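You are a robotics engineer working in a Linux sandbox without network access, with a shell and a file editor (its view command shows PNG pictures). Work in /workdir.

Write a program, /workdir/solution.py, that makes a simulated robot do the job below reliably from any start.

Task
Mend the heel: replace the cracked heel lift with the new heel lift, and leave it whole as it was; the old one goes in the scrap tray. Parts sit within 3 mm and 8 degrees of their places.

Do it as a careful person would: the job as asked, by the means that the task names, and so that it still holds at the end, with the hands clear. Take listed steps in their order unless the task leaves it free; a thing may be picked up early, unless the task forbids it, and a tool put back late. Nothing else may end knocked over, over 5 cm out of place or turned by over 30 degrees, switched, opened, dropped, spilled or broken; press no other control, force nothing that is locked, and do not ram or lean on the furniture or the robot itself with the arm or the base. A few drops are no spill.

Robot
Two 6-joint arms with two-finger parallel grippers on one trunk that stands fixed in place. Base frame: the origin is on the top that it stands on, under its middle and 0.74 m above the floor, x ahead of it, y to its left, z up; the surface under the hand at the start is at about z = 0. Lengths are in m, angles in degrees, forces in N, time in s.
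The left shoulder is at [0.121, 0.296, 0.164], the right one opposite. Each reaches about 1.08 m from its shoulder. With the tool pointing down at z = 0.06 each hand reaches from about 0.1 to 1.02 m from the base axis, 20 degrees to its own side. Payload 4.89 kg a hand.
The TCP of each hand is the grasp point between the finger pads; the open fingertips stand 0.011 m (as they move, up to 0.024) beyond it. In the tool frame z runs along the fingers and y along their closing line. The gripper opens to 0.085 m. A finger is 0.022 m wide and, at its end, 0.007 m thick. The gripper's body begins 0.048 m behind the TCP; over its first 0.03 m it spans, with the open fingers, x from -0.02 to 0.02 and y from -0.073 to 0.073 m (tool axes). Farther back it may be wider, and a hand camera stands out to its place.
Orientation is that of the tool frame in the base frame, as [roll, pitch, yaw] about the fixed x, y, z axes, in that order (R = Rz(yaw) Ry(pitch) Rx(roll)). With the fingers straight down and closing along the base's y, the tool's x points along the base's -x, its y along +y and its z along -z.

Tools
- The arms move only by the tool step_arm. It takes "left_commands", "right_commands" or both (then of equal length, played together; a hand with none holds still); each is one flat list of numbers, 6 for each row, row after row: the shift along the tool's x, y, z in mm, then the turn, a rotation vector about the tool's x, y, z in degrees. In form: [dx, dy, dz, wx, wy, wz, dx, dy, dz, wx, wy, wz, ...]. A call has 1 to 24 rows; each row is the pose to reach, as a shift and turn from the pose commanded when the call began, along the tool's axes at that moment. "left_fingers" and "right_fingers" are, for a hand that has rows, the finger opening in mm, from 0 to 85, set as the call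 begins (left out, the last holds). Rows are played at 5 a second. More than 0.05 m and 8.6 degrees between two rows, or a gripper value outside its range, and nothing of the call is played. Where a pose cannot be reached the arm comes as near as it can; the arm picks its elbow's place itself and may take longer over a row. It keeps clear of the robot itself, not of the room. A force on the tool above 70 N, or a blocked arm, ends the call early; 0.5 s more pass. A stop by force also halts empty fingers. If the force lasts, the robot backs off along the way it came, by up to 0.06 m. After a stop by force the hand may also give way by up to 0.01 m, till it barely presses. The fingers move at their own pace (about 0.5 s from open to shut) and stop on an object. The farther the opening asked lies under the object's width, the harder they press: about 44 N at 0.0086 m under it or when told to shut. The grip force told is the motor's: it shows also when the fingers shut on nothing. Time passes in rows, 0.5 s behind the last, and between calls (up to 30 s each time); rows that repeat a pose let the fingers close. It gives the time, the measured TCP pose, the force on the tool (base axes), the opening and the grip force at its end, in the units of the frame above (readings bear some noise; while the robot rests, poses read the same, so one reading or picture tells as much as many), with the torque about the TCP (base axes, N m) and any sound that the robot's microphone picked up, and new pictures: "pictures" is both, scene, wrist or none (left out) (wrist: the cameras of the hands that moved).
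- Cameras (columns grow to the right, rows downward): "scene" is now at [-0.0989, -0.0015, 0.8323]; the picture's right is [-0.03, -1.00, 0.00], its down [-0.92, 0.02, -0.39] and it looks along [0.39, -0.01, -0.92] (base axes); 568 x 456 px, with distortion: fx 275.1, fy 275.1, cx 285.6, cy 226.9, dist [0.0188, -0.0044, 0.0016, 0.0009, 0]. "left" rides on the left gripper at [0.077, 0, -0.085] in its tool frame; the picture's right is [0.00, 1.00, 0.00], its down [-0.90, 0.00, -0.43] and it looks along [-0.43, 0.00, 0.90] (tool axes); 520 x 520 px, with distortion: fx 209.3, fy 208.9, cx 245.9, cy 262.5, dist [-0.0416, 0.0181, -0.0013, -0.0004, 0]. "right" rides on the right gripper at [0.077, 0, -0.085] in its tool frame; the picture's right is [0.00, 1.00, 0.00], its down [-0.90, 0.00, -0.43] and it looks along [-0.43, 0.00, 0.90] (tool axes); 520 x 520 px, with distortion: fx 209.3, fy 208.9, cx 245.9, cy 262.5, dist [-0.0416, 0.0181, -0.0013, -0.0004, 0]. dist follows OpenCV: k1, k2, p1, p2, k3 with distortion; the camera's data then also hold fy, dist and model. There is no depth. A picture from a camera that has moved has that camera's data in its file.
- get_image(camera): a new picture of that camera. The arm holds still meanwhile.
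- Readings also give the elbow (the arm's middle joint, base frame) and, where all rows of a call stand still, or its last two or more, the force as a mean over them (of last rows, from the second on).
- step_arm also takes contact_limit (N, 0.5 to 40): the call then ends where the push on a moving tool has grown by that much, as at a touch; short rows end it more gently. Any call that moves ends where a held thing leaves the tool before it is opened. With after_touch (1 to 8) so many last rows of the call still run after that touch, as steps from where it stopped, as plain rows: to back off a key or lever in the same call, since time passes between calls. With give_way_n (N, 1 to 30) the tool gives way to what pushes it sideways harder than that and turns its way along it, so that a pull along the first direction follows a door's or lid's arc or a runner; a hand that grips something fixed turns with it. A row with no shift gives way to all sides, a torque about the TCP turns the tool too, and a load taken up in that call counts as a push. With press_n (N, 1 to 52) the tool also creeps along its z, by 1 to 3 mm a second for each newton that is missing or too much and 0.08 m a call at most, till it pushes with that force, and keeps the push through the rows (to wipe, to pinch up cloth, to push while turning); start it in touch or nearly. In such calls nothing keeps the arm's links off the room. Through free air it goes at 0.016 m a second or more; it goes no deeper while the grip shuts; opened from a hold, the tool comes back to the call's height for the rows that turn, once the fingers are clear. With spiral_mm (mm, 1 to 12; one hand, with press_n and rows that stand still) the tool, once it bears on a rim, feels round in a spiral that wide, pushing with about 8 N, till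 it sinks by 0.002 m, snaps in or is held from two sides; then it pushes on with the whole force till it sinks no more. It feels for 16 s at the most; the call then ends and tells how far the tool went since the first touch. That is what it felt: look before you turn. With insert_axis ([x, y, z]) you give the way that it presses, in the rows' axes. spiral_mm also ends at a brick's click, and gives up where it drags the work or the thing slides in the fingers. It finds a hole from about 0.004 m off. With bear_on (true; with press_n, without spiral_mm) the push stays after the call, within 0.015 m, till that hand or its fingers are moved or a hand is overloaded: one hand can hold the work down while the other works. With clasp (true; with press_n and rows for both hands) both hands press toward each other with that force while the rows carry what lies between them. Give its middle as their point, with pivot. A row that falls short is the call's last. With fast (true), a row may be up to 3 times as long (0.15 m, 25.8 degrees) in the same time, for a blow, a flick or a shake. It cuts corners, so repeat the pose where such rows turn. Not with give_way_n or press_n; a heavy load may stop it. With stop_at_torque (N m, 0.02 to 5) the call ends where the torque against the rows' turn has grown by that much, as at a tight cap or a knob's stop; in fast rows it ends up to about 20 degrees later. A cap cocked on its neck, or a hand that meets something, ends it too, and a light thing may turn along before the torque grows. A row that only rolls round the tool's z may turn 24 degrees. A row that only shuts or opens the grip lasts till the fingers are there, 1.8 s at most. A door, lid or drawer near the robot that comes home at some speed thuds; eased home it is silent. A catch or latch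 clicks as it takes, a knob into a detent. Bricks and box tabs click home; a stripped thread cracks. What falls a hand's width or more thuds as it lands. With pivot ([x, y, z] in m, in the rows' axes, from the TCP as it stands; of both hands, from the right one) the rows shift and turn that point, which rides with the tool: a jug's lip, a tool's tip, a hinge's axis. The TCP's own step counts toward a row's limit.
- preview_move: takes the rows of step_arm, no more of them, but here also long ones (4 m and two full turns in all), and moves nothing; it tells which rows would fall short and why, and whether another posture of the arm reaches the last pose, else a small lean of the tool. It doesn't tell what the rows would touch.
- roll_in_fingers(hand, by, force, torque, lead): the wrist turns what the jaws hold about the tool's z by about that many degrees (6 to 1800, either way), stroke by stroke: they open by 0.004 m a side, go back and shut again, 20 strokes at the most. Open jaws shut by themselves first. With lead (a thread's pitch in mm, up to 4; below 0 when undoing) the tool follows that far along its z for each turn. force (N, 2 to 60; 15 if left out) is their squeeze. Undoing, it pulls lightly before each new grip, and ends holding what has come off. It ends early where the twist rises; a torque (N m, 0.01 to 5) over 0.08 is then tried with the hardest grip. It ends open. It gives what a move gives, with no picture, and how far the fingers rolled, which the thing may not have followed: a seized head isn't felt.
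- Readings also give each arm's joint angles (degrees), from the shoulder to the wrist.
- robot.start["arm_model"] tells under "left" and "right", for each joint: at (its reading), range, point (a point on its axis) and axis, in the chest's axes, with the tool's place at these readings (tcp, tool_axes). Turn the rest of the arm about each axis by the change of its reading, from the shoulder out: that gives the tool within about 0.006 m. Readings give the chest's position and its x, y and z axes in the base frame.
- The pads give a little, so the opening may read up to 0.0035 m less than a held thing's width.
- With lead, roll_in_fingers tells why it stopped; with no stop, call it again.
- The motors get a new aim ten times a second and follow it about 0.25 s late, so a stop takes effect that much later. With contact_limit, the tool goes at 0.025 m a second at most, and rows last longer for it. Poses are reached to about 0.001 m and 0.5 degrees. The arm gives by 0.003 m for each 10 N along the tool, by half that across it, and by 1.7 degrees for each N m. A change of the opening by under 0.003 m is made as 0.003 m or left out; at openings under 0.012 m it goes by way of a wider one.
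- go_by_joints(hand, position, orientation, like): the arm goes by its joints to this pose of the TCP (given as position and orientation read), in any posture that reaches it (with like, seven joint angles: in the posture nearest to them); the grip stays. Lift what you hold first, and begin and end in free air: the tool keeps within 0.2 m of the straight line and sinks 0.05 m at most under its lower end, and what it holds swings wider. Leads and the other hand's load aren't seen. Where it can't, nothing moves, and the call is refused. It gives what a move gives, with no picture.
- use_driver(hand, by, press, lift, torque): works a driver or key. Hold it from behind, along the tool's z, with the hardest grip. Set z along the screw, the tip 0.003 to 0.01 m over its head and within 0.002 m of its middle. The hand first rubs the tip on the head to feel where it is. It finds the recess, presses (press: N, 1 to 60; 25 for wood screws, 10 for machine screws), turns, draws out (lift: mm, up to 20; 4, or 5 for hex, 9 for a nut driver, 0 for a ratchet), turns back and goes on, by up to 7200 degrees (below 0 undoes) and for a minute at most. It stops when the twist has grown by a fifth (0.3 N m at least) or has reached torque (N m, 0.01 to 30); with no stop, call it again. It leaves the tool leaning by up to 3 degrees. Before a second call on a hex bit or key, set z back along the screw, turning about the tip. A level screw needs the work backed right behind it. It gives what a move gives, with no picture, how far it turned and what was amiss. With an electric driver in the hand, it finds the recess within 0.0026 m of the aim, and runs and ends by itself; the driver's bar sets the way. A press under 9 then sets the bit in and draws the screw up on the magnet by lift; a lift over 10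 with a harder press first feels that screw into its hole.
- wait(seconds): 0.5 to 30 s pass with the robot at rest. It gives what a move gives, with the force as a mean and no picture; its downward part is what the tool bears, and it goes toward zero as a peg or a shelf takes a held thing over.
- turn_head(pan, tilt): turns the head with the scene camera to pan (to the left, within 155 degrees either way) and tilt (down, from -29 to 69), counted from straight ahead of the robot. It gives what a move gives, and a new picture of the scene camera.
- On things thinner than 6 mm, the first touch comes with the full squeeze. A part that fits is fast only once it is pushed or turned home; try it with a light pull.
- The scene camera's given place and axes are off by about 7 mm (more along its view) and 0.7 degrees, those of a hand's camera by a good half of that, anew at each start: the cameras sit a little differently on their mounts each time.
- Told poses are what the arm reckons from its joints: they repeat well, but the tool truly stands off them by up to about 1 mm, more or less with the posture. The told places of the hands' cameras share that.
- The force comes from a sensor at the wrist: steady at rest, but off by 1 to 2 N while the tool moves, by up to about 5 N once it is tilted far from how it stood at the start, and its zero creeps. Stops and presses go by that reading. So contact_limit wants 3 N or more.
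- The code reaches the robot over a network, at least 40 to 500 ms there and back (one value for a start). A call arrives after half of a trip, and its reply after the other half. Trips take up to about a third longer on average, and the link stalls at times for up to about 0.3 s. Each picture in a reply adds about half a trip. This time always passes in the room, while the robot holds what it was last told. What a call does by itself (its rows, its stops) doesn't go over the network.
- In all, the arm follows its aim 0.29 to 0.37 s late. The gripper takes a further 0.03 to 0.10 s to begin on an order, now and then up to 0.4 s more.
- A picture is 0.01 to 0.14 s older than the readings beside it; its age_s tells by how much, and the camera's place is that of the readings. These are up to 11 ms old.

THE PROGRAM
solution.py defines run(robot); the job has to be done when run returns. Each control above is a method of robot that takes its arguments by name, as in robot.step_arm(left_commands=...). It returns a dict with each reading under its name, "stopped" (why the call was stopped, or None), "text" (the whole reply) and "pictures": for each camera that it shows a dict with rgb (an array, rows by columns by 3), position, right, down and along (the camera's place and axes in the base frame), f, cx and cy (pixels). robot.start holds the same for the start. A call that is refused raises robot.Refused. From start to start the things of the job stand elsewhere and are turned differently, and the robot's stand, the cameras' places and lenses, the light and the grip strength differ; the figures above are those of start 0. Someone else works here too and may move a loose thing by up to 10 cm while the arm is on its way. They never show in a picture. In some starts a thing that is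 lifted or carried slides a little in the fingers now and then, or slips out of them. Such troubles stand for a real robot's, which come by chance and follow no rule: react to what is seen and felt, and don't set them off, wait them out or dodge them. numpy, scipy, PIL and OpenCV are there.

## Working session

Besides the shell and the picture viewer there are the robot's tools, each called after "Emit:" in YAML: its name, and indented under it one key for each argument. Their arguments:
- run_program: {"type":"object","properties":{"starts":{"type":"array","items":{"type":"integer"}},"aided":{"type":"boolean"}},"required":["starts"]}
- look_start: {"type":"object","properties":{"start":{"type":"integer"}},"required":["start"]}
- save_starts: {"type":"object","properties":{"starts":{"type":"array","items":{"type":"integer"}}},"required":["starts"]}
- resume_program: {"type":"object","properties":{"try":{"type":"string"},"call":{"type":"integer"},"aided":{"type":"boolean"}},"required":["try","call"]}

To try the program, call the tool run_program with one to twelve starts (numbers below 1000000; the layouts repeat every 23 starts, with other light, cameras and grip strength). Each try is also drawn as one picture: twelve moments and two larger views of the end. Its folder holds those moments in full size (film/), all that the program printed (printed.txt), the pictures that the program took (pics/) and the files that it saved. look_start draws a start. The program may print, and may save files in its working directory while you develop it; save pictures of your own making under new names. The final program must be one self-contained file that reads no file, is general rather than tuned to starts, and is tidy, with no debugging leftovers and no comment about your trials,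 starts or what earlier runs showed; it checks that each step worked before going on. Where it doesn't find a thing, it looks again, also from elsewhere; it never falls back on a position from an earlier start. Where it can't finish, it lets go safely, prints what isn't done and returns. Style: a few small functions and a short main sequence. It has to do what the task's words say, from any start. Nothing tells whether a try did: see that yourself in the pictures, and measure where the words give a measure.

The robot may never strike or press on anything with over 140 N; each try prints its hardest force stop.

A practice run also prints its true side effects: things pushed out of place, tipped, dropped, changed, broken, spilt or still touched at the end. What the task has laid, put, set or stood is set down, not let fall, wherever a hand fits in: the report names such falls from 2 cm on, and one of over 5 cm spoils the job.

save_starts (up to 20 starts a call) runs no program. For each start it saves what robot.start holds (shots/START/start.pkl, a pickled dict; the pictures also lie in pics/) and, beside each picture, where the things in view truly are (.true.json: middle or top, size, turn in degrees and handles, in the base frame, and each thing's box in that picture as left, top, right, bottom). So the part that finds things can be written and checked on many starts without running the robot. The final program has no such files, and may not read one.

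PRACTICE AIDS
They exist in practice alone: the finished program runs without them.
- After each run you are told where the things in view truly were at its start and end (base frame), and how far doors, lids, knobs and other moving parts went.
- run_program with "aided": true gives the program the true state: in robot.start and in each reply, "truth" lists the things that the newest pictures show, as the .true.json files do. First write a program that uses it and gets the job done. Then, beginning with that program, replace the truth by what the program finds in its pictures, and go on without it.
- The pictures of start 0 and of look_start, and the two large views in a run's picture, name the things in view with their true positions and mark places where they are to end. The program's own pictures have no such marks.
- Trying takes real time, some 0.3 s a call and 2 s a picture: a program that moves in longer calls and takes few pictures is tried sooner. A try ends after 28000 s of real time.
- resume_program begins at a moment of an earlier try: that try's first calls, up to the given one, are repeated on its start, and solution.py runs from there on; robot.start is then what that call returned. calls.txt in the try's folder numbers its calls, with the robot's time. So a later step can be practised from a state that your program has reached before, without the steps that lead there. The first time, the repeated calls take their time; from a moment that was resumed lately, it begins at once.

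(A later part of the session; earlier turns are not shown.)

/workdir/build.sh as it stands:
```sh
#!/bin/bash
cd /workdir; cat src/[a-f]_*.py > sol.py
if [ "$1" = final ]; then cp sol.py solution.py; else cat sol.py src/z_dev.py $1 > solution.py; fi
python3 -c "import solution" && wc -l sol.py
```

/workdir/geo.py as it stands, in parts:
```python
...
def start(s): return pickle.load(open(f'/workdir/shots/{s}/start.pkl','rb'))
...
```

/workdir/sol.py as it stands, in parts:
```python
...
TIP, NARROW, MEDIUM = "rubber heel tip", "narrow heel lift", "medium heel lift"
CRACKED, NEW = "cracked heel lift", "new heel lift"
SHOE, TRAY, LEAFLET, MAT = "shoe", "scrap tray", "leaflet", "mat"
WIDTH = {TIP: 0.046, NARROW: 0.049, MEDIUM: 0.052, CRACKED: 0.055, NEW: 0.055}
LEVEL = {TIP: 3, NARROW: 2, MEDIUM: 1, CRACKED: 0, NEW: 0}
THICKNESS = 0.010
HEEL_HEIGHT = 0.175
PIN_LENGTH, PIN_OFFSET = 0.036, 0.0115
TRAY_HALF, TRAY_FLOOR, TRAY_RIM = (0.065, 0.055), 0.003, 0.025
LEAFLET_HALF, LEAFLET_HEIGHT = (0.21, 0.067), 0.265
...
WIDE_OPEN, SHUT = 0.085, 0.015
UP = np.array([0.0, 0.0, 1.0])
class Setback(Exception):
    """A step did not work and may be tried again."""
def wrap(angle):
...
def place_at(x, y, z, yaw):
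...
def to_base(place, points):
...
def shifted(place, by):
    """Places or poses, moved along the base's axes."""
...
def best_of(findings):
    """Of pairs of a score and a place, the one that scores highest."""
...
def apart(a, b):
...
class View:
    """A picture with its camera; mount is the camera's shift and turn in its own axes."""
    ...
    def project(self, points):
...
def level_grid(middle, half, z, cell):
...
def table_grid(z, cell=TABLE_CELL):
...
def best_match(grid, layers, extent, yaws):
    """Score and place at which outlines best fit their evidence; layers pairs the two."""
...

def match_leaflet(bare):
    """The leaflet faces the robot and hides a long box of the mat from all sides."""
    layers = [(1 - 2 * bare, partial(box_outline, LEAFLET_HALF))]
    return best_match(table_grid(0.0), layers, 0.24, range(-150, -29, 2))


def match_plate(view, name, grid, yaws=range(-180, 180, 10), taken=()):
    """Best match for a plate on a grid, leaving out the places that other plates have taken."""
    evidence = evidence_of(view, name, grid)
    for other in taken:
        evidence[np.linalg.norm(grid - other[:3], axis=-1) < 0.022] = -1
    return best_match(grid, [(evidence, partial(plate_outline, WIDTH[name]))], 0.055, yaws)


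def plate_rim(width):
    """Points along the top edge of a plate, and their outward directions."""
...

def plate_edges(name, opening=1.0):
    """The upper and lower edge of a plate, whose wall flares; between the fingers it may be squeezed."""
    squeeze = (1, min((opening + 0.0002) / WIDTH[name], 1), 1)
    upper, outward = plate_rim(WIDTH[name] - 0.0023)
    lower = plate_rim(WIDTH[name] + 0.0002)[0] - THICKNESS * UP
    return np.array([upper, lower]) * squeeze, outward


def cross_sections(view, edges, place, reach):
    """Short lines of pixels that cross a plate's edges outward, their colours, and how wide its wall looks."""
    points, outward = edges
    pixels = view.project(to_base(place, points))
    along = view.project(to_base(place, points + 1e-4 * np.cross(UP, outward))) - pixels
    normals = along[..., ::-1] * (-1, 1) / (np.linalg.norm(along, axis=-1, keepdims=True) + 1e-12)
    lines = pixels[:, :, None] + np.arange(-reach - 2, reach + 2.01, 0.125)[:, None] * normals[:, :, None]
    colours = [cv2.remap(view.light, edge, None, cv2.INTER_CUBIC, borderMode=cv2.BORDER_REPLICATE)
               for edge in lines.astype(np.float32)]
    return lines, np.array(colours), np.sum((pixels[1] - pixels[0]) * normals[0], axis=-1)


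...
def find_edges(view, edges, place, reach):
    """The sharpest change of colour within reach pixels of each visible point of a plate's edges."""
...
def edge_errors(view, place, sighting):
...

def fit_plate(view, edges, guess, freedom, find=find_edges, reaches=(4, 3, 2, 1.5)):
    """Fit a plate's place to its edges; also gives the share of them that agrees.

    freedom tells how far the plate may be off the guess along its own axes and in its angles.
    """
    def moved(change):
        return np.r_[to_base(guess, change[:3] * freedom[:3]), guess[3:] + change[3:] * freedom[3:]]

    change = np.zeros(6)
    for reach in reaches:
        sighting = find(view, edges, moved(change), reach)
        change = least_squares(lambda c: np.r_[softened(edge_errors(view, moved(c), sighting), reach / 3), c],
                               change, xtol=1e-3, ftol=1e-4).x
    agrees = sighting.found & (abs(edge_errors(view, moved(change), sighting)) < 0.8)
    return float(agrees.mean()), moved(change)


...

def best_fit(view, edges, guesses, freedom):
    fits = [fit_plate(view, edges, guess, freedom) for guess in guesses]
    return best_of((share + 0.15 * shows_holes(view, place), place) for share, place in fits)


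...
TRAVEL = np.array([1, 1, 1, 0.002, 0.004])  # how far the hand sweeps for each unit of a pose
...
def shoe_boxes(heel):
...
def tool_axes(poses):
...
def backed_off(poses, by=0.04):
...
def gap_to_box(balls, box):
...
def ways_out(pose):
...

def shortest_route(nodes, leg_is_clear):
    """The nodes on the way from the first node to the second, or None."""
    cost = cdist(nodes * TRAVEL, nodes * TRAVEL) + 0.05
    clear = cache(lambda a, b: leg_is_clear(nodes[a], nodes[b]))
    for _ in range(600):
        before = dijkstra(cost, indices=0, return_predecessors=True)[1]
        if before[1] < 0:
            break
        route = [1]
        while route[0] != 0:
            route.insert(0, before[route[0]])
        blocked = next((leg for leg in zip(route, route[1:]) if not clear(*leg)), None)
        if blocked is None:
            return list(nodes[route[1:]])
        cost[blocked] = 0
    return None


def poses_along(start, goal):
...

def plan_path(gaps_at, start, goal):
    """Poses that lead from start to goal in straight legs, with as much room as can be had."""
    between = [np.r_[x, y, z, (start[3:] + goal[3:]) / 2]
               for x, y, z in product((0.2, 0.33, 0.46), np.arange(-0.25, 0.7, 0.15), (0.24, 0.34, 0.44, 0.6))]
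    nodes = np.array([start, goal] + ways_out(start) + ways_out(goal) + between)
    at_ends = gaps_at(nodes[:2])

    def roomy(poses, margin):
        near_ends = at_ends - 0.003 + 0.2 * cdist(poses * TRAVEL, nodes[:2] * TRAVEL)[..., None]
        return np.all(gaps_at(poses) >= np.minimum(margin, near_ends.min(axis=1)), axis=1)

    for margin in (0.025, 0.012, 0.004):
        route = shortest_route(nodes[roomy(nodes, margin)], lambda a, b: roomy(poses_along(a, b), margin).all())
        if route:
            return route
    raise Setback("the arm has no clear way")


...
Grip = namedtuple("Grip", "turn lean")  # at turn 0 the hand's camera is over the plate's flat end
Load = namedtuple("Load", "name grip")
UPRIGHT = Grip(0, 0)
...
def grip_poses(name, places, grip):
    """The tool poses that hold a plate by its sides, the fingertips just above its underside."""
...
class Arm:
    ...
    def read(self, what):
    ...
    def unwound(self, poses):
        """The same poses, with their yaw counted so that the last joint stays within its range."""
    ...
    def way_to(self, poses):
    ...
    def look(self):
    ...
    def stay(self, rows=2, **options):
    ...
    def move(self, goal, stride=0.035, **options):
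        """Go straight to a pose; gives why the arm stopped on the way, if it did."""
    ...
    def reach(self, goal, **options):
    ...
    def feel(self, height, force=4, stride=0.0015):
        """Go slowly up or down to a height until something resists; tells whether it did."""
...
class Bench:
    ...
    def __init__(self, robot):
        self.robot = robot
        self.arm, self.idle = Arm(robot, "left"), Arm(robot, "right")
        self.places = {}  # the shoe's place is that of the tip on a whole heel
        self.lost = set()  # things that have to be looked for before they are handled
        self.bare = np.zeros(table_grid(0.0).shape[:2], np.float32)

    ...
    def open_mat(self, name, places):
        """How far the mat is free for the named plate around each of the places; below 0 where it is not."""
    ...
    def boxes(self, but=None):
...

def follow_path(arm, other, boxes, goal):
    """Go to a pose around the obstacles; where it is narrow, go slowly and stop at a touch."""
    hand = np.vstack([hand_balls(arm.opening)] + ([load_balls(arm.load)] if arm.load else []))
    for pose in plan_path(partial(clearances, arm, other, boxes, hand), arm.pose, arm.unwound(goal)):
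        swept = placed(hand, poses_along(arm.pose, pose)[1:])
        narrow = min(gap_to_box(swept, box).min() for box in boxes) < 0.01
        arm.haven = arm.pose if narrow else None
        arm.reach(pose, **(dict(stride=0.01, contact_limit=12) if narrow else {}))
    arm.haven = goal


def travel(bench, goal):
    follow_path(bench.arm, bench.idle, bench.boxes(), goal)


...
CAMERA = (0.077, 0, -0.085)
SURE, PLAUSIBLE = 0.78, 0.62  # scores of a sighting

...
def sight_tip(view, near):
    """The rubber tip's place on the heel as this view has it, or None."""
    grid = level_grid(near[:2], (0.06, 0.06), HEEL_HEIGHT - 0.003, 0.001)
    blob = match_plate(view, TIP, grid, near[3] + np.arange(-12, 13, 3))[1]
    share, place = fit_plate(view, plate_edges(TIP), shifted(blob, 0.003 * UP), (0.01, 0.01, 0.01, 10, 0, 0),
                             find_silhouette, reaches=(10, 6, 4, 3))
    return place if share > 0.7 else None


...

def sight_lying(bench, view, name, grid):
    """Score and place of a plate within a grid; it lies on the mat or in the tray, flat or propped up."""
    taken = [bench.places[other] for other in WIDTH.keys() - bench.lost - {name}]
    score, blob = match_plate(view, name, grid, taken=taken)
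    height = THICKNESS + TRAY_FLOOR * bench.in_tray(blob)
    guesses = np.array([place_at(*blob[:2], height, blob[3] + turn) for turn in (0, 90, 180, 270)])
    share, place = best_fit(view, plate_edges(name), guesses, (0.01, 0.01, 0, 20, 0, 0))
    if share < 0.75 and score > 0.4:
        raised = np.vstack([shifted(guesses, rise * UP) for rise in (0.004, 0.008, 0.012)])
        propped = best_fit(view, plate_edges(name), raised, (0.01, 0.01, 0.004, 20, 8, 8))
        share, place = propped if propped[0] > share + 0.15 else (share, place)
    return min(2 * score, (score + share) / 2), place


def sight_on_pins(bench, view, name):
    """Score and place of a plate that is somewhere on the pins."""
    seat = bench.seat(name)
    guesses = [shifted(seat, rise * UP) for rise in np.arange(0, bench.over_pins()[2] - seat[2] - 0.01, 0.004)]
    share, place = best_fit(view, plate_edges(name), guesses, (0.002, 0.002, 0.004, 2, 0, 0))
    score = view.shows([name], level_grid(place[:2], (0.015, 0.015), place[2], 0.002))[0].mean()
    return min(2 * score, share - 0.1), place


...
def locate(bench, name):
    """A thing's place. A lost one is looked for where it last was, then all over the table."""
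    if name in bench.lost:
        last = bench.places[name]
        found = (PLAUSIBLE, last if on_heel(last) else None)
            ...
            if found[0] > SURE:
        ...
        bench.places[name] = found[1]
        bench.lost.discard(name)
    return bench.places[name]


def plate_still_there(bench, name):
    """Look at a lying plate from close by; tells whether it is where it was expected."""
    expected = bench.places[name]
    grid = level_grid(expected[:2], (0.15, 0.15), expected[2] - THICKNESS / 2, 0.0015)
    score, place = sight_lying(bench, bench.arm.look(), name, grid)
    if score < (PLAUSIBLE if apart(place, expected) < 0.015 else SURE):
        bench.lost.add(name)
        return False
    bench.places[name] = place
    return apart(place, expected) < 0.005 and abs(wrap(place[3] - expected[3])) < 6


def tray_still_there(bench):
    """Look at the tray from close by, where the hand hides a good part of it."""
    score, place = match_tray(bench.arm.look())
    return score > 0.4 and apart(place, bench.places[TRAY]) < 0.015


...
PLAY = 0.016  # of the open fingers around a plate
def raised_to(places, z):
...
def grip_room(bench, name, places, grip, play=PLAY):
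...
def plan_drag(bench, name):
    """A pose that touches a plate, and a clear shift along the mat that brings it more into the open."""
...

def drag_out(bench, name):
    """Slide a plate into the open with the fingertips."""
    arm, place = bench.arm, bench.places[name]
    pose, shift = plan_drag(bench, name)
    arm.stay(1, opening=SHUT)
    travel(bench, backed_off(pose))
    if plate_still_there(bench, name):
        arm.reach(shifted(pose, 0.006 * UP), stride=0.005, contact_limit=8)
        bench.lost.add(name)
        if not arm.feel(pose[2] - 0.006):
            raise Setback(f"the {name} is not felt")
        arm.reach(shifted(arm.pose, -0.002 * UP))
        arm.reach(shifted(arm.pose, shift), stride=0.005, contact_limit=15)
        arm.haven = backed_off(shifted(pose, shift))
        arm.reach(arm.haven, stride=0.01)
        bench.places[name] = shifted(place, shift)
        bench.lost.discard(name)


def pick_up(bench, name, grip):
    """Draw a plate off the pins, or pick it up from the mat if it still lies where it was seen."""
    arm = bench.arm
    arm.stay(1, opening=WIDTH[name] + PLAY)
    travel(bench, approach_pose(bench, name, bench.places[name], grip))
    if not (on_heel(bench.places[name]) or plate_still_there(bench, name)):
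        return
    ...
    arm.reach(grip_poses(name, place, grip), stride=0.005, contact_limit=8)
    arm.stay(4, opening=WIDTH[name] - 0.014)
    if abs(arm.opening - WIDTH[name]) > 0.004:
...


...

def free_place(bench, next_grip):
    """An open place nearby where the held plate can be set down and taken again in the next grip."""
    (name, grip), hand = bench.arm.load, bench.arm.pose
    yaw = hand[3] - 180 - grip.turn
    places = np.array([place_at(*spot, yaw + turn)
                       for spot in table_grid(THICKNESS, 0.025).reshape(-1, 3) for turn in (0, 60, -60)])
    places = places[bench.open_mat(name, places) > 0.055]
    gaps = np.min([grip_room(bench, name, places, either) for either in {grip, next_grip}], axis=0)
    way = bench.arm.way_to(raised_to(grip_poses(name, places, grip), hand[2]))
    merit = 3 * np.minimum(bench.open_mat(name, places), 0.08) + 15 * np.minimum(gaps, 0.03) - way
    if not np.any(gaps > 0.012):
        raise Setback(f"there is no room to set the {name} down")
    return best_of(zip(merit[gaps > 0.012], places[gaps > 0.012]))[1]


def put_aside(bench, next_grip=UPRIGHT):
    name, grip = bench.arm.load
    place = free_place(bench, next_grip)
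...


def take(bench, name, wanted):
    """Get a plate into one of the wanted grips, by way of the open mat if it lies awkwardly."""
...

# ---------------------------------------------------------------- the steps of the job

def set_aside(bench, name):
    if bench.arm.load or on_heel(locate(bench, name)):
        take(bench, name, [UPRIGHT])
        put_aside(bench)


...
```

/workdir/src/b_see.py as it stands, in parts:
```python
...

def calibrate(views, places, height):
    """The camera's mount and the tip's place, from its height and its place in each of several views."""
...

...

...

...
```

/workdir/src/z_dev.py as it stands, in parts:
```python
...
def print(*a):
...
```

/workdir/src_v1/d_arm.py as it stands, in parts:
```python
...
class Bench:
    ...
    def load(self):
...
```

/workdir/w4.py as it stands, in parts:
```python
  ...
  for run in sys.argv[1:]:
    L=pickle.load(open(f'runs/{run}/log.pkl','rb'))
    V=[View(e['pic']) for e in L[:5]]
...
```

View /workdir/v1.png

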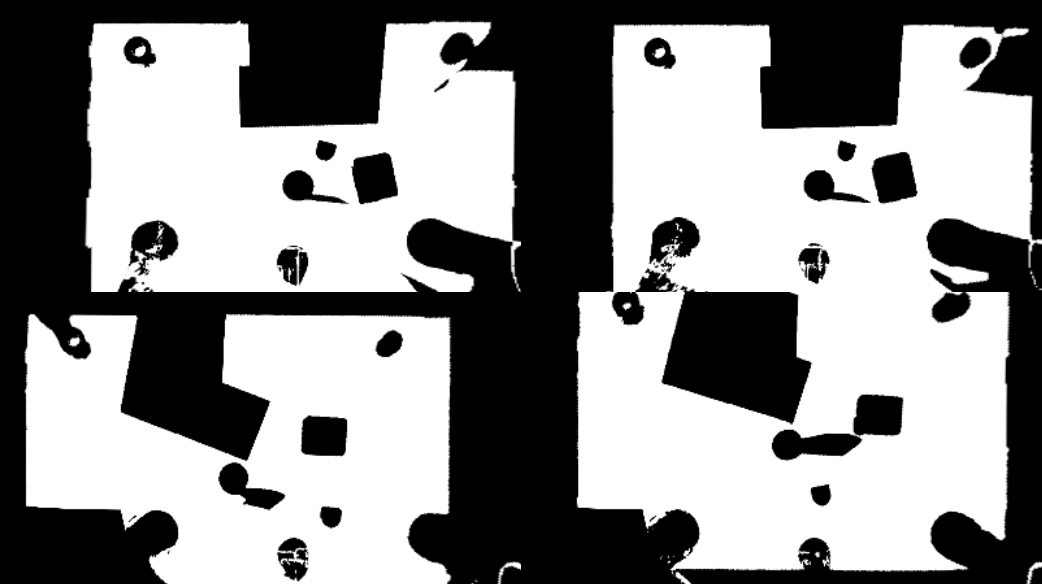

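View /workdir/m0.png

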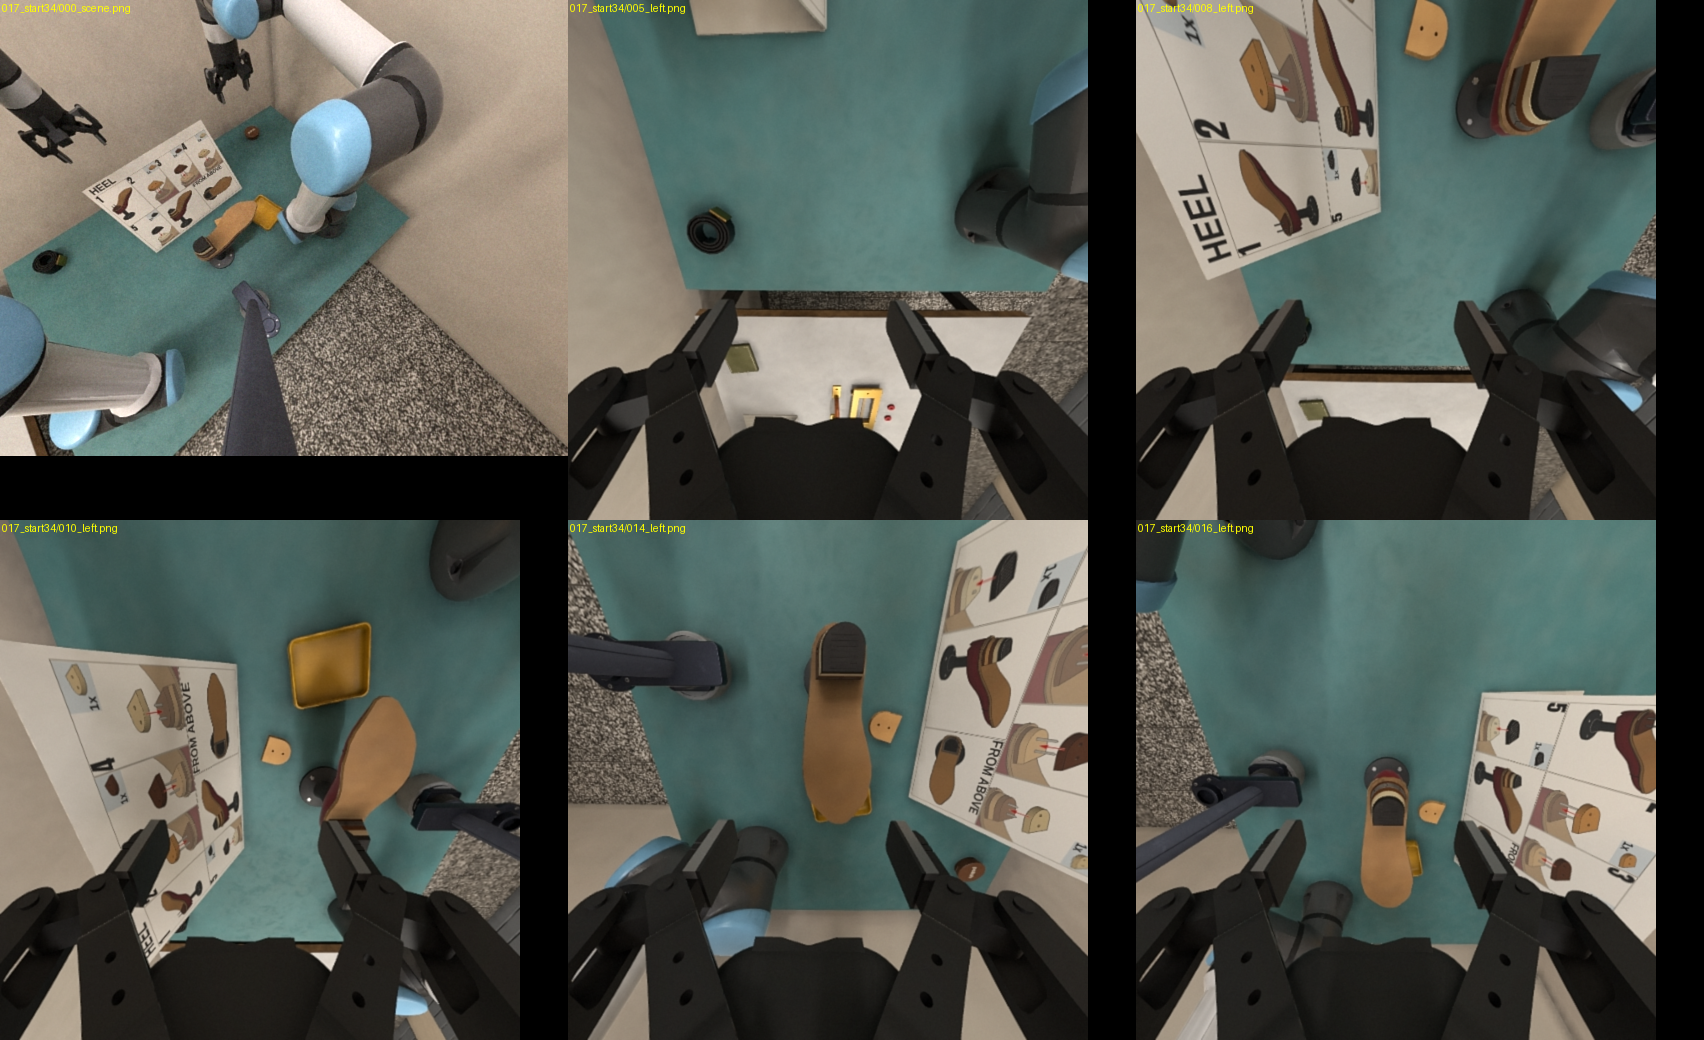

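```bash
cd /workdir && cp -r src src_v2 && python3 - <<'E'
def sub(p,a,b,new):
    s=open(p).read(); i=s.index(a); j=s.index(b,i); open(p,'w').write(s[:i]+new+s[j:])
def rep(p,a,b):
    s=open(p).read(); assert s.count(a)==1,(a,s.count(a)); open(p,'w').write(s.replace(a,b))
p='src/b_see.py'
sub(p,'def match_leaflet','def match_plate','''def match_leaflet(bare):
    """The leaflet stands ahead of the robot, facing it, and hides a long box of the mat from all sides."""
    grid = table_grid(0.0)
    on_both_sides = np.maximum.accumulate(bare, axis=1) * np.maximum.accumulate(bare[:, ::-1], axis=1)[:, ::-1]
    evidence = (1 - 2 * bare) * on_both_sides * (grid[..., 0] > 0.2)
    return best_match(grid, [(evidence, partial(box_outline, LEAFLET_HALF))], 0.24, range(-150, -29, 2))


''')
sub(p,'def plate_edges','def cross_sections','''def plate_edges(name, opening=1.0, overturned=False):
    """The upper and lower edge of a plate, whose wall flares; between the fingers it may be squeezed."""
    squeeze = (1, min((opening + 0.0002) / WIDTH[name], 1), 1)
    (top, outward), (underside, _) = plate_rim(WIDTH[name] - 0.0023), plate_rim(WIDTH[name] + 0.0002)
    upper, lower = (underside, top) if overturned else (top, underside)
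    return np.array([upper, lower - THICKNESS * UP]) * squeeze, outward


''')
sub(p,'def fit_plate','    change = np.zeros(6)','''def fit_plate(view, edges, guess, freedom, ground=None, find=find_edges, reaches=(4, 3, 2, 1.5)):
    """Fit a plate's place to its edges; also gives the share of them that agrees.

    freedom tells how far the plate may be off the guess along its own axes and in its angles,
    ground the height on which its lowest point rests, if it does.
    """
    def moved(change):
        place = np.r_[to_base(guess, change[:3] * freedom[:3]), guess[3:] + change[3:] * freedom[3:]]
        return place if ground is None else shifted(place, (ground - to_base(place, edges[0])[..., 2].min()) * UP)

''')
sub(p,'def best_fit','    return best_of((share','''def best_fit(view, edges, guesses, freedom, ground=None):
    fits = [fit_plate(view, edges, guess, freedom, ground) for guess in guesses]
''')
p='src/e_find.py'
rep(p,'find_silhouette, reaches=(10','find=find_silhouette, reaches=(10')
sub(p,'def sight_lying','def sight_on_pins','''def sight_lying(bench, view, name, grid, overturned=False):
    """Score and place of a plate within a grid; it lies on the mat or in the tray, flat or propped up."""
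    taken = [bench.places[other] for other in WIDTH.keys() - bench.lost - {name}]
    score, blob = match_plate(view, name, grid, taken=taken)
    edges, ground = plate_edges(name, overturned=overturned), TRAY_FLOOR * bench.in_tray(blob)
    guesses = [place_at(*blob[:3], blob[3] + turn) for turn in (0, 90, 180, 270)]
    share, place = best_fit(view, edges, guesses, (0.01, 0.01, 0, 20, 0, 0), ground)
    if share < 0.85 and score > 0.4:
        tilted = [np.r_[guess[:4], tilt] for guess in guesses for tilt in product((8, -8), (8, -8))]
        propped = best_fit(view, edges, tilted, (0.01, 0.01, 0, 20, 10, 10), ground)
        share, place = best_of([(share, place), (propped[0] - 0.1, propped[1])])
    return min(2 * score, (score + share) / 2), place


''')
E
./build.sh; cat > w5.py <<'E'
import pickle,sys,glob,time
from sol import *
np.set_printoptions(suppress=True,precision=1,linewidth=200)
class B:
    lost=set(WIDTH); places={}
    def in_tray(s,p): return s.t
b=B()
for f in sorted(sum((glob.glob(f'runs/{a}/log.pkl') for a in sys.argv[1:]),[])):
    L=pickle.load(open(f,'rb'))
    for i,e in enumerate(L[:44]):
        if e['pose'][2]>.1 or e['load']: continue
        T=dict(e['truth'])
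        for k in range(i,-1,-1):
            for n,t in L[k]['truth'].items(): T.setdefault(n,t)
        if '017_start30' in f and i in (24,25,27): T[NARROW]=dict(centre=(.069,.135,.005),yaw=10,tilt=180)
        C=[(np.hypot(*(np.array(t['centre'][:2])-e['pose'][:2])),n,t) for n,t in T.items() if n in WIDTH and t['centre'][2]<.03]
        if not C: continue
        d,n,t=min(C,key=lambda c:c[0])
        if d>.07: continue
        v=View(e['pic'],e['mount']); b.t=n==CRACKED and t['centre'][2]>.007
        g=level_grid(t['centre'][:2],(.08,.08),.005,.0015); t0=time.time()
        R=[sight_lying(b,v,n,g,o) for o in (False,True)]
        s,p=best_of(R); c=to_base(p,(0,0,-.005))
        print(f[5:-8],i,n[:3],'tilt',t['tilt'],'%.2f %.2f  d%+.2f'%(R[0][0],R[1][0],R[0][0]-R[1][0]),1000*(c-t['centre']),'%.0f'%wrap(p[3]-t['yaw']),p[4:],'%.1fs'%(time.time()-t0))
E
python3 w5.py '017*' > /tmp/a.txt & python3 w5.py 015_start4 '016*' > /tmp/b.txt; wait; cat /tmp/a.txt /tmp/b.txt | grep -v "tilt 0 " ; cat /tmp/a.txt /tmp/b.txt | grep "tilt 0 " | sort -t d -k2 | awk '{print $8, $0}' | sort | head -14; cat /tmp/a.txt /tmp/b.txt | grep -c "tilt 0 "; cat /tmp/a.txt /tmp/b.txt | grep "tilt 0 " | grep -v "\[0. 0.\]\|d+"; cat /tmp/a.txt /tmp/b.txt | grep "tilt 0 " | grep "d-"
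```

```text
1191 sol.py
017_start30 24 nar tilt 180 0.84 1.04  d-0.20 [1.2 4.1 0. ] -1 [0. 0.] 1.0s
017_start30 25 nar tilt 180 0.84 0.93  d-0.10 [ 1.5  4.1 -0. ] -0 [0. 0.] 1.0s
017_start30 27 nar tilt 180 0.85 0.93  d-0.08 [2.1 0.3 0. ] -1 [0. 0.] 1.0s
017_start30 29 nar tilt 170 0.71 0.63  d+0.07 [0.2 1.7 3.6] 3 [ 7.3 11.6] 1.6s
017_start30 30 nar tilt 170 0.56 0.56  d+0.00 [11.   1.8 -4. ] 40 [0. 0.] 1.9s
017_start30 32 nar tilt 170 0.60 0.56  d+0.04 [7.4 6.6 1. ] 91 [-10.5   5.9] 1.8s
017_start30 33 nar tilt 170 0.56 0.56  d+0.00 [22.1 -5.8  3.9] 134 [-17.1  -9.3] 1.7s
017_start30 36 nar tilt 170 0.62 0.60  d+0.01 [5.  4.7 2.5] 92 [-15.6   2.7] 1.8s
017_start30 37 nar tilt 170 0.65 0.61  d+0.04 [0.  1.5 3.7] 3 [ 7.3 11.9] 1.8s
017_start30 38 nar tilt 170 0.58 0.65  d-0.07 [0.4 0.8 3. ] 2 [ 7.5 10.9] 1.8s
017_start30 40 nar tilt 170 0.60 0.57  d+0.03 [17.  -2.4  3.9] 134 [-16.8 -10.1] 1.7s
017_start30 43 nar tilt 170 0.67 0.68  d-0.01 [0.  0.4 3.5] 1 [ 8.7 11.1] 1.7s
015_start4 23 med tilt 10 0.79 0.58  d+0.20 [-0.2 -0.2  0.3] 1 [-6.8  7. ] 1.7s
015_start4 25 med tilt 10 0.81 0.66  d+0.15 [-0.2 -0.5  0.5] 0 [-7.2  7.1] 1.6s
015_start4 27 med tilt 10 0.80 0.63  d+0.16 [ 0.1 -0.2  0.5] 1 [-7.1  7.1] 1.4s
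015_start4 29 med tilt 10 0.80 0.67  d+0.13 [ 0.1 -0.1  0.5] 1 [-7.   7.2] 1.5s
015_start4 31 med tilt 10 0.80 0.64  d+0.16 [-0.1 -0.6  0.3] 1 [-6.8  7. ] 1.6s
015_start4 33 med tilt 10 0.81 0.66  d+0.15 [ 0.2 -0.1  0.3] 1 [-6.9  6.9] 1.5s
015_start4 35 med tilt 10 0.80 0.65  d+0.15 [-0.2 -0.4  0.4] 0 [-7.2  6.9] 1.5s
015_start4 37 med tilt 10 0.80 0.67  d+0.12 [ 0.1 -0.3  0.5] 1 [-7.2  7.1] 1.6s
015_start4 39 med tilt 10 0.81 0.64  d+0.17 [-0.2 -0.4  0.5] 1 [-7.2  7.1] 1.6s
015_start4 41 med tilt 10 0.80 0.68  d+0.12 [ 0.3 -0.3  0.5] 0 [-7.3  7. ] 1.6s
015_start4 43 med tilt 10 0.81 0.64  d+0.17 [ 0.3 -0.3  0.3] 1 [-6.7  7.1] 1.6s
d+0.00 017_start25 15 cra tilt 0 0.69 0.69  d+0.00 [2.7 0.3 6.3] -1 [-15.8   1.2] 1.4s
d+0.00 017_start28 15 cra tilt 0 0.96 0.96  d+0.00 [-0.5 -1.2 -1. ] 1 [0. 0.] 0.3s
d+0.01 015_start4 15 cra tilt 0 0.76 0.75  d+0.01 [ 5.5  3.8 -1. ] -0 [0. 0.] 1.5s
d+0.01 016_start19 15 cra tilt 0 0.71 0.70  d+0.01 [0.5 0.3 5.1] 90 [ -3.5 -12.6] 1.7s
d+0.01 017_start26 15 cra tilt 0 0.99 0.99  d+0.01 [-0.1 -0.4  2. ] -1 [-5.9  1.9] 0.9s
d+0.02 016_start19 27 rub tilt 0 0.85 0.83  d+0.02 [-1.2 -0.   0. ] 0 [0. 0.] 1.6s
d+0.02 017_start29 14 cra tilt 0 0.75 0.73  d+0.02 [ 1.2 -0.2 -1. ] -89 [0. 0.] 1.6s
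d+0.04 017_start24 14 cra tilt 0 0.92 0.88  d+0.04 [ 1.1  0.5 -1. ] 1 [0. 0.] 1.0s
d+0.04 017_start31 15 cra tilt 0 0.89 0.85  d+0.04 [ 0.1 -0.1 -1. ] 1 [0. 0.] 0.8s
d+0.05 016_start15 15 cra tilt 0 0.76 0.71  d+0.05 [-1.2  0.5 -1. ] -91 [0. 0.] 1.7s
d+0.06 017_start32 27 rub tilt 0 0.92 0.85  d+0.06 [ 0.6 -1.4  1.6] -1 [-1.6  3.6] 1.5s
d+0.08 016_start2 27 rub tilt 0 0.92 0.85  d+0.08 [-0.6  0.4  1.7] -2 [-0.8  4.1] 1.7s
d+0.09 016_start2 21 med tilt 0 0.97 0.88  d+0.09 [ 0.1  0.8 -0. ] -0 [0. 0.] 1.0s
d+0.10 017_start28 25 nar tilt 0 0.98 0.88  d+0.10 [-1.2  0.1  0. ] -0 [0. 0.] 1.0s
121
017_start32 15 cra tilt 0 0.73 0.77  d-0.04 [ 1.2 -0.4 -1. ] 1 [0. 0.] 1.5s
017_start34 15 cra tilt 0 0.64 0.65  d-0.01 [-1.8 10.4 -1. ] -90 [0. 0.] 1.6s
016_start2 15 cra tilt 0 0.71 0.98  d-0.27 [ 0.5 -0.4 -1. ] -2 [0. 0.] 1.0s
016_start4 15 cra tilt 0 0.74 0.75  d-0.01 [ 0.7 -1.2 -1. ] 102 [0. 0.] 1.7s
```

```bash
cd /workdir; cat > w6.py <<'E'
import pickle,sys
from sol import *
np.set_printoptions(suppress=True,precision=1,linewidth=200)
class B:
    lost=set(WIDTH); places={}
    def in_tray(s,p): return False
ims=[]
for a in sys.argv[1:]:
    run,i,n,o=a.split(':'); L=pickle.load(open(f'runs/{run}/log.pkl','rb')); e=L[int(i)]; n=[k for k in WIDTH if k.startswith(n)][0]
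    t=e['truth'].get(n) or dict(centre=e['pose'][:3]); v=View(e['pic'],e['mount'])
    g=level_grid(t['centre'][:2],(.08,.08),.005,.0015)
    s,p=sight_lying(B(),v,n,g,o=='1'); E=plate_edges(n,overturned=o=='1'); print(a,'%.2f'%match_plate(v,n,g)[0],'%.2f'%s,1000*p[:3],p[3:])
    c=v.project(p[:3]); k=3.5; M=np.array([[k,0,240-k*c[0]],[0,k,220-k*c[1]]])
    im=cv2.warpAffine((255*(np.asarray(e['pic']['rgb'])/255)**.8).astype(np.uint8),M,(480,440),flags=cv2.INTER_CUBIC)
    S=find_edges(v,E,p,1.5); ok=S.found&(abs(edge_errors(v,p,S))<.8)
    for u,g in zip(v.project(to_base(p,S.points)),ok): cv2.circle(im,tuple((k*(u-c)+(240,220)).astype(int)),1,(0,255,0) if g else (255,0,255),-1)
    ims.append(im)
while len(ims)%3: ims.append(0*ims[0])
cv2.imwrite('v1.png',np.vstack([np.hstack(ims[i:i+3]) for i in range(0,len(ims),3)])[...,::-1])
E
python3 w6.py 017_start30:25:nar:1 017_start30:29:nar:1 017_start30:30:nar:1 017_start30:25:nar:0 016_start19:27:rub:0 017_start32:27:rub:0
```

```text
017_start30:25:nar:1 0.92 0.93 [ 70.5 139.1  10. ] [9.7 0.  0. ]
017_start30:29:nar:1 0.69 0.63 [183.8 192.5  17.4] [125.8   8.4  11.6]
017_start30:30:nar:1 0.67 0.56 [194.  198.8  10. ] [342.   0.   0.]
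017_start30:25:nar:0 0.92 0.84 [ 69.  138.8  14.4] [  9.6 -10.8  -0.3]
016_start19:27:rub:0 0.98 0.85 [ 74.8 150.   10. ] [-150.    0.    0.]
017_start32:27:rub:0 0.98 0.92 [125.3 149.7  11.6] [-90.7  -1.6   3.6]
```

View /workdir/v1.png

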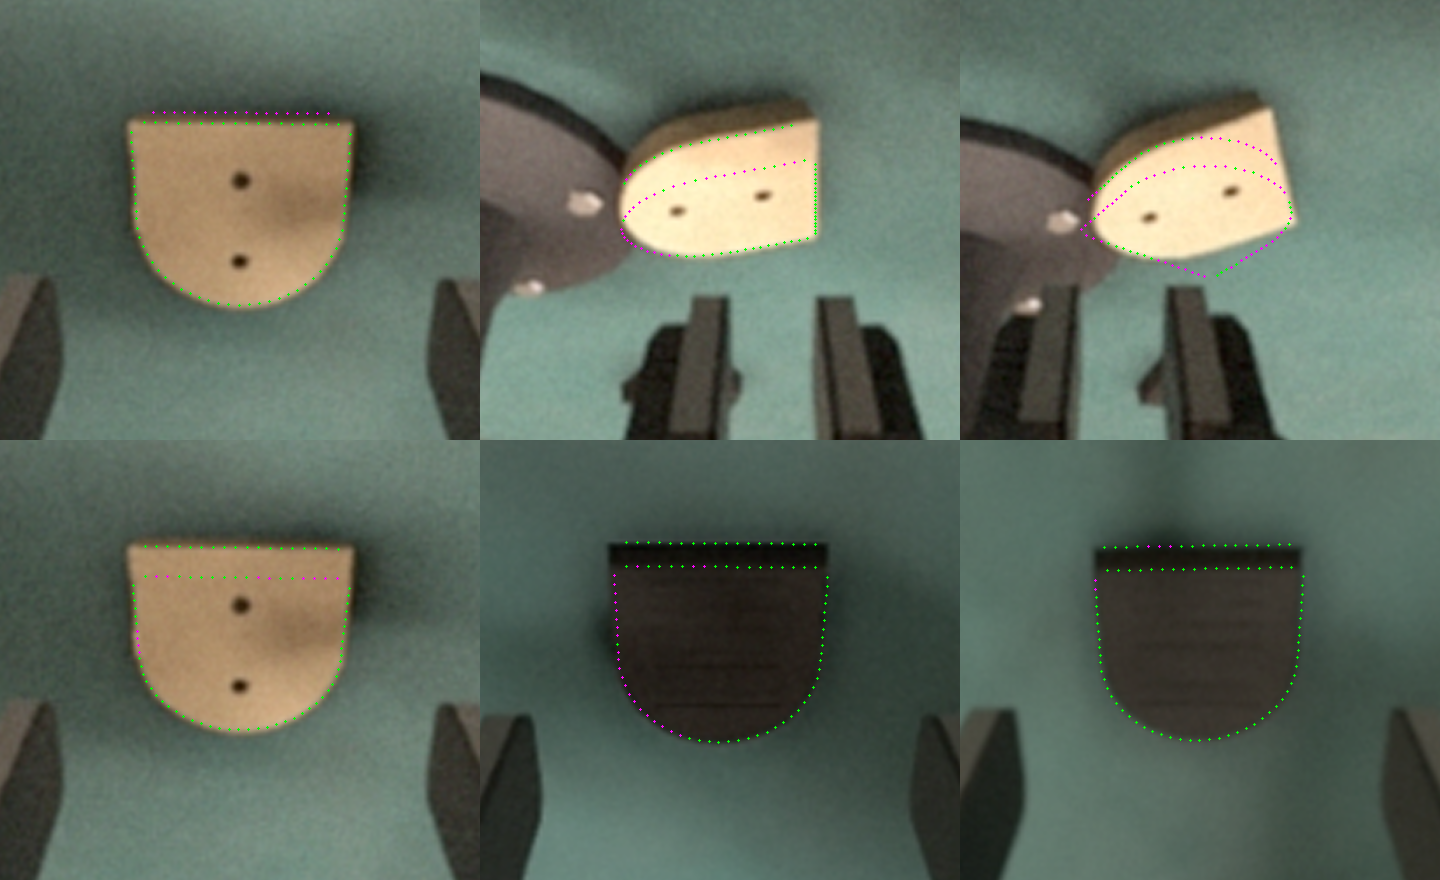

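```bash
cd /workdir && cat > ed.py <<'E'
def sub(p,a,b,new):
    s=open(p).read(); i=s.index(a); j=s.index(b,i) if b else len(s); open(p,'w').write(s[:i]+new+s[j:])
def rep(p,a,b):
    s=open(p).read(); assert s.count(a)==1,(a,s.count(a)); open(p,'w').write(s.replace(a,b))
A,B,C,D,E,F=['src/'+n+'.py' for n in 'a_head b_see c_room d_arm e_find f_job'.split()]
E
python3 - <<'E'
from ed import *
old=open('src_v2/b_see.py').read()
sub(B,'def fit_plate','def calibrate',old[old.index('def fit_plate'):old.index('def calibrate')])
rep(E,'find=find_silhouette, reaches=(10','find_silhouette, reaches=(10')
sub(E,'def sight_lying','def sight_on_pins','''def sight_lying(bench, view, name, grid, overturned=False):
    """Score and place of a plate that lies on the mat or in the tray, within a grid."""
    taken = [bench.places[other] for other in WIDTH.keys() - bench.lost - {name}]
    score, blob = match_plate(view, name, grid, taken=taken)
    height = THICKNESS + TRAY_FLOOR * bench.in_tray(blob)
    guesses = [place_at(*blob[:2], height, blob[3] + turn) for turn in (0, 90, 180, 270)]
    share, place = best_fit(view, plate_edges(name, overturned=overturned), guesses, (0.01, 0.01, 0, 20, 0, 0))
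    return min(2 * score, (score + share) / 2), place


''')
sub(E,'def plate_still_there','def tray_still_there','''def plate_still_there(bench, name):
    """Look at a lying plate from close by and note which face is up; tells whether it is where expected."""
    expected, view = bench.places[name], bench.arm.look()
    grid = level_grid(expected[:2], (0.15, 0.15), expected[2] - THICKNESS / 2, 0.0015)
    right_way_up, overturned = (sight_lying(bench, view, name, grid, flag) for flag in (False, True))
    score, place = best_of([right_way_up, overturned])
    if score < (FAINT if apart(place, expected) < 0.015 else SURE):
        bench.lost.add(name)
        return False
    bench.places[name], bench.overturned[name] = place, overturned[0] > right_way_up[0] + 0.03
    return apart(place, expected) < 0.005 and abs(wrap(place[3] - expected[3])) < 6


''')
rep(E,'SURE, PLAUSIBLE = 0.78, 0.62','SURE, PLAUSIBLE, FAINT = 0.78, 0.62, 0.4')
rep(E,'return score > 0.4 and','return score > FAINT and')
rep(D,'''        self.bare = np.zeros(''','''        self.overturned = dict.fromkeys(WIDTH, False)
        self.bare = np.zeros(''')
rep(A,'(0.065, 0.055), 0.003, 0.025','(0.065, 0.055), 0.004, 0.025')

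sub(F,'def drag_out','def pick_up','''def drag_out(bench, name):
    """Slide a plate into the open with the fingertips; it may be propped up, so its top is felt for."""
    arm = bench.arm
    pose, shift = plan_drag(bench, name)
    arm.stay(1, opening=SHUT)
    travel(bench, backed_off(pose))
    bench.lost.add(name)
    if not (arm.move(shifted(pose, 0.012 * UP), stride=0.003, contact_limit=5) or arm.feel(pose[2] - 0.006)):
        raise Setback(f"the {name} is not felt")
    arm.reach(shifted(arm.pose, -0.002 * UP))
    arm.reach(shifted(pose, shift - 0.002 * UP), stride=0.005, contact_limit=20)
    bench.places[name] = shifted(bench.places[name], shift)
    arm.haven = backed_off(shifted(pose, shift))
    arm.reach(arm.haven, stride=0.01)


def close_on(arm, load):
    arm.stay(4, opening=WIDTH[load.name] - 0.014)
    if abs(arm.opening - WIDTH[load.name]) > 0.004:
        arm.stay(3, opening=WIDTH[load.name] + PLAY)
        raise Setback(f"the fingers have not closed on the {load.name}")
    arm.load = load


''')
sub(F,'    arm.stay(4, opening=WIDTH[name] - 0.014)','    bench.lost.discard(name)','''    close_on(arm, Load(name, grip))
''')
sub(F,'def free_place','def put_aside','''def free_place(bench, next_grip):
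    """An open place nearby where the held plate can be set down and taken again in the next grip."""
    (name, grip), hand = bench.arm.load, bench.arm.pose
    yaw = hand[3] - 180 - grip.turn
    for turns in ((0, 60, -60), range(30, 360, 30)):
        places = np.array([place_at(*spot, yaw + turn)
                           for spot, turn in product(table_grid(THICKNESS, 0.025).reshape(-1, 3), turns)])
        places = places[bench.open_mat(name, places) > 0.055]
        gaps = np.min([grip_room(bench, name, places, either) for either in {grip, next_grip}], axis=0)
        way = bench.arm.way_to(raised_to(grip_poses(name, places, grip), hand[2]))
        merit = 3 * np.minimum(bench.open_mat(name, places), 0.08) + 15 * np.minimum(gaps, 0.03) - way
        if np.any(gaps > 0.012):
            return best_of(zip(merit[gaps > 0.012], places[gaps > 0.012]))[1]
    raise Setback(f"there is no room to set the {name} down")


''')
rep(F,'''# ---------------------------------------------------------------- the steps''','''def swung(pose, place, by):
    """The pose that tips a held plate about its middle, which comes to be half its width above the mat."""
    hold = (place[:3] - THICKNESS / 2 * UP - pose[:3]) @ tool_axes(pose)
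    return pose + np.r_[(tool_axes(pose) - tool_axes(pose + (0, 0, 0, 0, by))) @ hold, 0, by]


def turn_over(bench, name):
    """Stand a plate on its flat edge, take it again from the other side, and lay it on its other face."""
    arm, first, second = bench.arm, Grip(0, 45), Grip(180, -45)
    take(bench, name, [first])
    place = free_place(bench, Grip(0, -45))
    middle = raised_to(place, (WIDTH[name] + THICKNESS) / 2)
    standing = swung(grip_poses(name, middle, first), middle, FLARE - 90)
    travel(bench, shifted(standing, 0.02 * UP))
    if not arm.feel(standing[2] - 0.01):
        raise Setback(f"the {name} is not borne on its edge")
    arm.load, bench.places[name] = None, place
    bench.lost.add(name)
    arm.stay(3, opening=WIDTH[name] + PLAY)
    middle[3] += 180
    arm.reach(swung(grip_poses(name, middle, second), middle, FLARE + 90))
    close_on(arm, Load(name, second))
    bench.lost.discard(name)
    arm.reach(shifted(arm.pose, 0.03 * UP))
    put_aside(bench)


def take_right_way_up(bench, name):
    for _ in range(3):
        take(bench, name, [UPRIGHT])
        if not bench.overturned[name]:
            return
        turn_over(bench, name)
    raise Setback(f"the {name} stays upside down")


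# ---------------------------------------------------------------- the steps''')
rep(F,'''    take(bench, name, [UPRIGHT])
    above = line_up''','''    take_right_way_up(bench, name)
    above = line_up''')
rep(A,'THICKNESS = 0.010\n','THICKNESS, FLARE = 0.010, 6\n')

sub(C,'def shortest_route','    clear = cache','''def leg_costs(nodes, shunned):
    """For each two nodes, the length of the leg between them; stretches over shunned boxes count extra."""
    below = np.linspace(nodes[:, None, None, :4], nodes[None, :, None, :4], 12) * (1, 1, 0, 0)
    gaps = [gap_to_box(below + (0, 0, box.middle[2], 0.03), box) for box in shunned]
    share = np.mean(np.min(gaps, axis=0) < 0, axis=0) if shunned else 0
    return cdist(nodes * TRAVEL, nodes * TRAVEL) * (1 + 4 * share) + 0.05


def shortest_route(nodes, cost, leg_is_clear):
    """The nodes on the way from the first node to the second, or None."""
''')
sub(C,'def plan_path',None,'''def plan_path(gaps_at, start, goal, shunned):
    """Poses that lead from start to goal in straight legs, with as much room as can be had."""
    between = [np.r_[x, y, z, (start[3:] + goal[3:]) / 2] for x, y, z in
               product(np.arange(0.1, 0.5, 0.09), np.arange(-0.25, 0.7, 0.15), (0.24, 0.34, 0.44, 0.6))]
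    nodes = np.array([start, goal] + ways_out(start) + ways_out(goal) + between)
    at_ends = gaps_at(nodes[:2])

    def roomy(poses, margin):
        near_ends = at_ends - 0.003 + 0.2 * cdist(poses * TRAVEL, nodes[:2] * TRAVEL)[..., None]
        return np.all(gaps_at(poses) >= np.minimum(margin, near_ends.min(axis=1)), axis=1)

    for margin in (0.025, 0.012, 0.004):
        usable = nodes[roomy(nodes, margin)]
        route = shortest_route(usable, leg_costs(usable, shunned), lambda a, b: roomy(poses_along(a, b), margin).all())
        if route:
            return route
    raise Setback("the arm has no clear way")


''')
rep(D,'def follow_path(arm, other, boxes, goal):','def follow_path(arm, other, boxes, goal, shunned=()):')
rep(D,'arm.pose, arm.unwound(goal)):','arm.pose, arm.unwound(goal), shunned):')
rep(D,'''    follow_path(bench.arm, bench.idle, bench.boxes(), goal)
''','''    """Bring the working hand to a pose; a load is carried around the shoe rather than over it."""
    follow_path(bench.arm, bench.idle, bench.boxes(), goal, shoe_boxes(bench.places[SHOE]) if bench.arm.load else ())
''')
E
./build.sh; python3 w5.py '017*' > /tmp/a.txt & python3 w5.py '015*' '016*' > /tmp/b.txt; wait; cat /tmp/a.txt /tmp/b.txt | grep "tilt 1[78]0 " | head -6; cat /tmp/a.txt /tmp/b.txt | grep "tilt 0 " | grep -v cra | awk '{print $8, $0}' | sort | head -10; cat f2.py
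```

```text
1234 sol.py
017_start30 24 nar tilt 180 0.70 1.04  d-0.34 [1.2 4.1 0. ] -1 [0. 0.] 0.3s
017_start30 25 nar tilt 180 0.69 0.93  d-0.25 [1.5 4.1 0. ] -0 [0. 0.] 0.3s
017_start30 27 nar tilt 180 0.70 0.93  d-0.23 [2.1 0.3 0. ] -1 [0. 0.] 0.3s
017_start30 29 nar tilt 170 0.55 0.59  d-0.04 [10.4  7.4 -4. ] 0 [0. 0.] 0.3s
017_start30 30 nar tilt 170 0.56 0.56  d+0.00 [11.   1.8 -4. ] 40 [0. 0.] 0.4s
017_start30 32 nar tilt 170 0.51 0.52  d-0.01 [11.3  3.5 -4. ] -165 [0. 0.] 0.3s
d+0.02 016_start19 27 rub tilt 0 0.85 0.83  d+0.02 [-1.2 -0.   0. ] 0 [0. 0.] 0.3s
d+0.03 017_start32 27 rub tilt 0 0.88 0.85  d+0.03 [ 0.7 -0.4  0. ] 1 [0. 0.] 0.3s
d+0.06 016_start2 27 rub tilt 0 0.90 0.85  d+0.06 [0.2 0.9 0. ] -1 [0. 0.] 0.3s
d+0.08 015_start11 17 new tilt 0 0.93 0.85  d+0.08 [-0.9 -0.5  0. ] -0 [0. 0.] 0.3s
d+0.09 015_start14 30 rub tilt 0 0.91 0.83  d+0.09 [0.7 0.6 0. ] -0 [0. 0.] 0.3s
d+0.09 016_start2 21 med tilt 0 0.97 0.88  d+0.09 [0.1 0.8 0. ] -0 [0. 0.] 0.3s
d+0.11 016_start22 17 new tilt 0 0.99 0.88  d+0.11 [0.  0.1 0. ] 0 [0. 0.] 0.3s
d+0.11 016_start4 27 rub tilt 0 0.93 0.82  d+0.11 [ 0.  -0.2  0. ] 0 [0. 0.] 0.3s
d+0.11 017_start28 24 nar tilt 0 0.90 0.79  d+0.11 [-0.4 -0.2  0. ] -0 [0. 0.] 0.3s
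d+0.12 017_start25 27 rub tilt 0 0.93 0.81  d+0.12 [1.  0.5 0. ] -1 [0. 0.] 0.3s
from feas import *
import time
rng=np.random.default_rng(0)
def full(s):
    b=bench_of(s)
    b.places.update({n:b.seat(n) for n in (TIP,NARROW,MEDIUM,CRACKED)})
    return b
def setbare(b):
    g=table_grid(0.); B=np.dstack([g,np.zeros(g.shape[:2])]).reshape(-1,1,4); B[...,2]=.003
    d=np.min([gap_to_box(B,x) for x in b.boxes()],axis=0).reshape(g.shape[:2])
    b.bare=((d>0)&(g[...,0]>-.07)&(g[...,0]<.65)&(g[...,1]>-.48)&(g[...,1]<.7)&(np.linalg.norm(g[...,:2]-b.arm.base[:2],axis=-1)>.09)&(np.linalg.norm(g[...,:2]-b.idle.base[:2],axis=-1)>.09)).astype(np.float32)
if __name__=='__main__':
  for s in range(23):
    b=full(s); setbare(b)
    out=[]
    for n in (TIP,NARROW,MEDIUM,CRACKED):
        out.append(int(1e4*grip_room(b,n,b.places[n],UPRIGHT))/10)
        if n==CRACKED: out.append([int(1e3*grip_room(b,n,b.places[n],Grip(t,l))) for l in (20,-20,35,-35) for t in (0,180)]); break
        put(b.arm,approach_pose(b,n,b.places[n],UPRIGHT)); b.arm.load=Load(n,UPRIGHT); t=time.time(); b.places[n]=free_place(b,UPRIGHT); t=time.time()-t; b.arm.load=None
    out.append([tuple((b.places[n][:2]*1000).astype(int).tolist()) for n in (TIP,NARROW,MEDIUM)])
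    out.append([int(1e3*tray_place(b,Grip(0,l))[0]) for l in (0,20,-20,35,-35)])
    print(s,out,'%.1f'%t)
```

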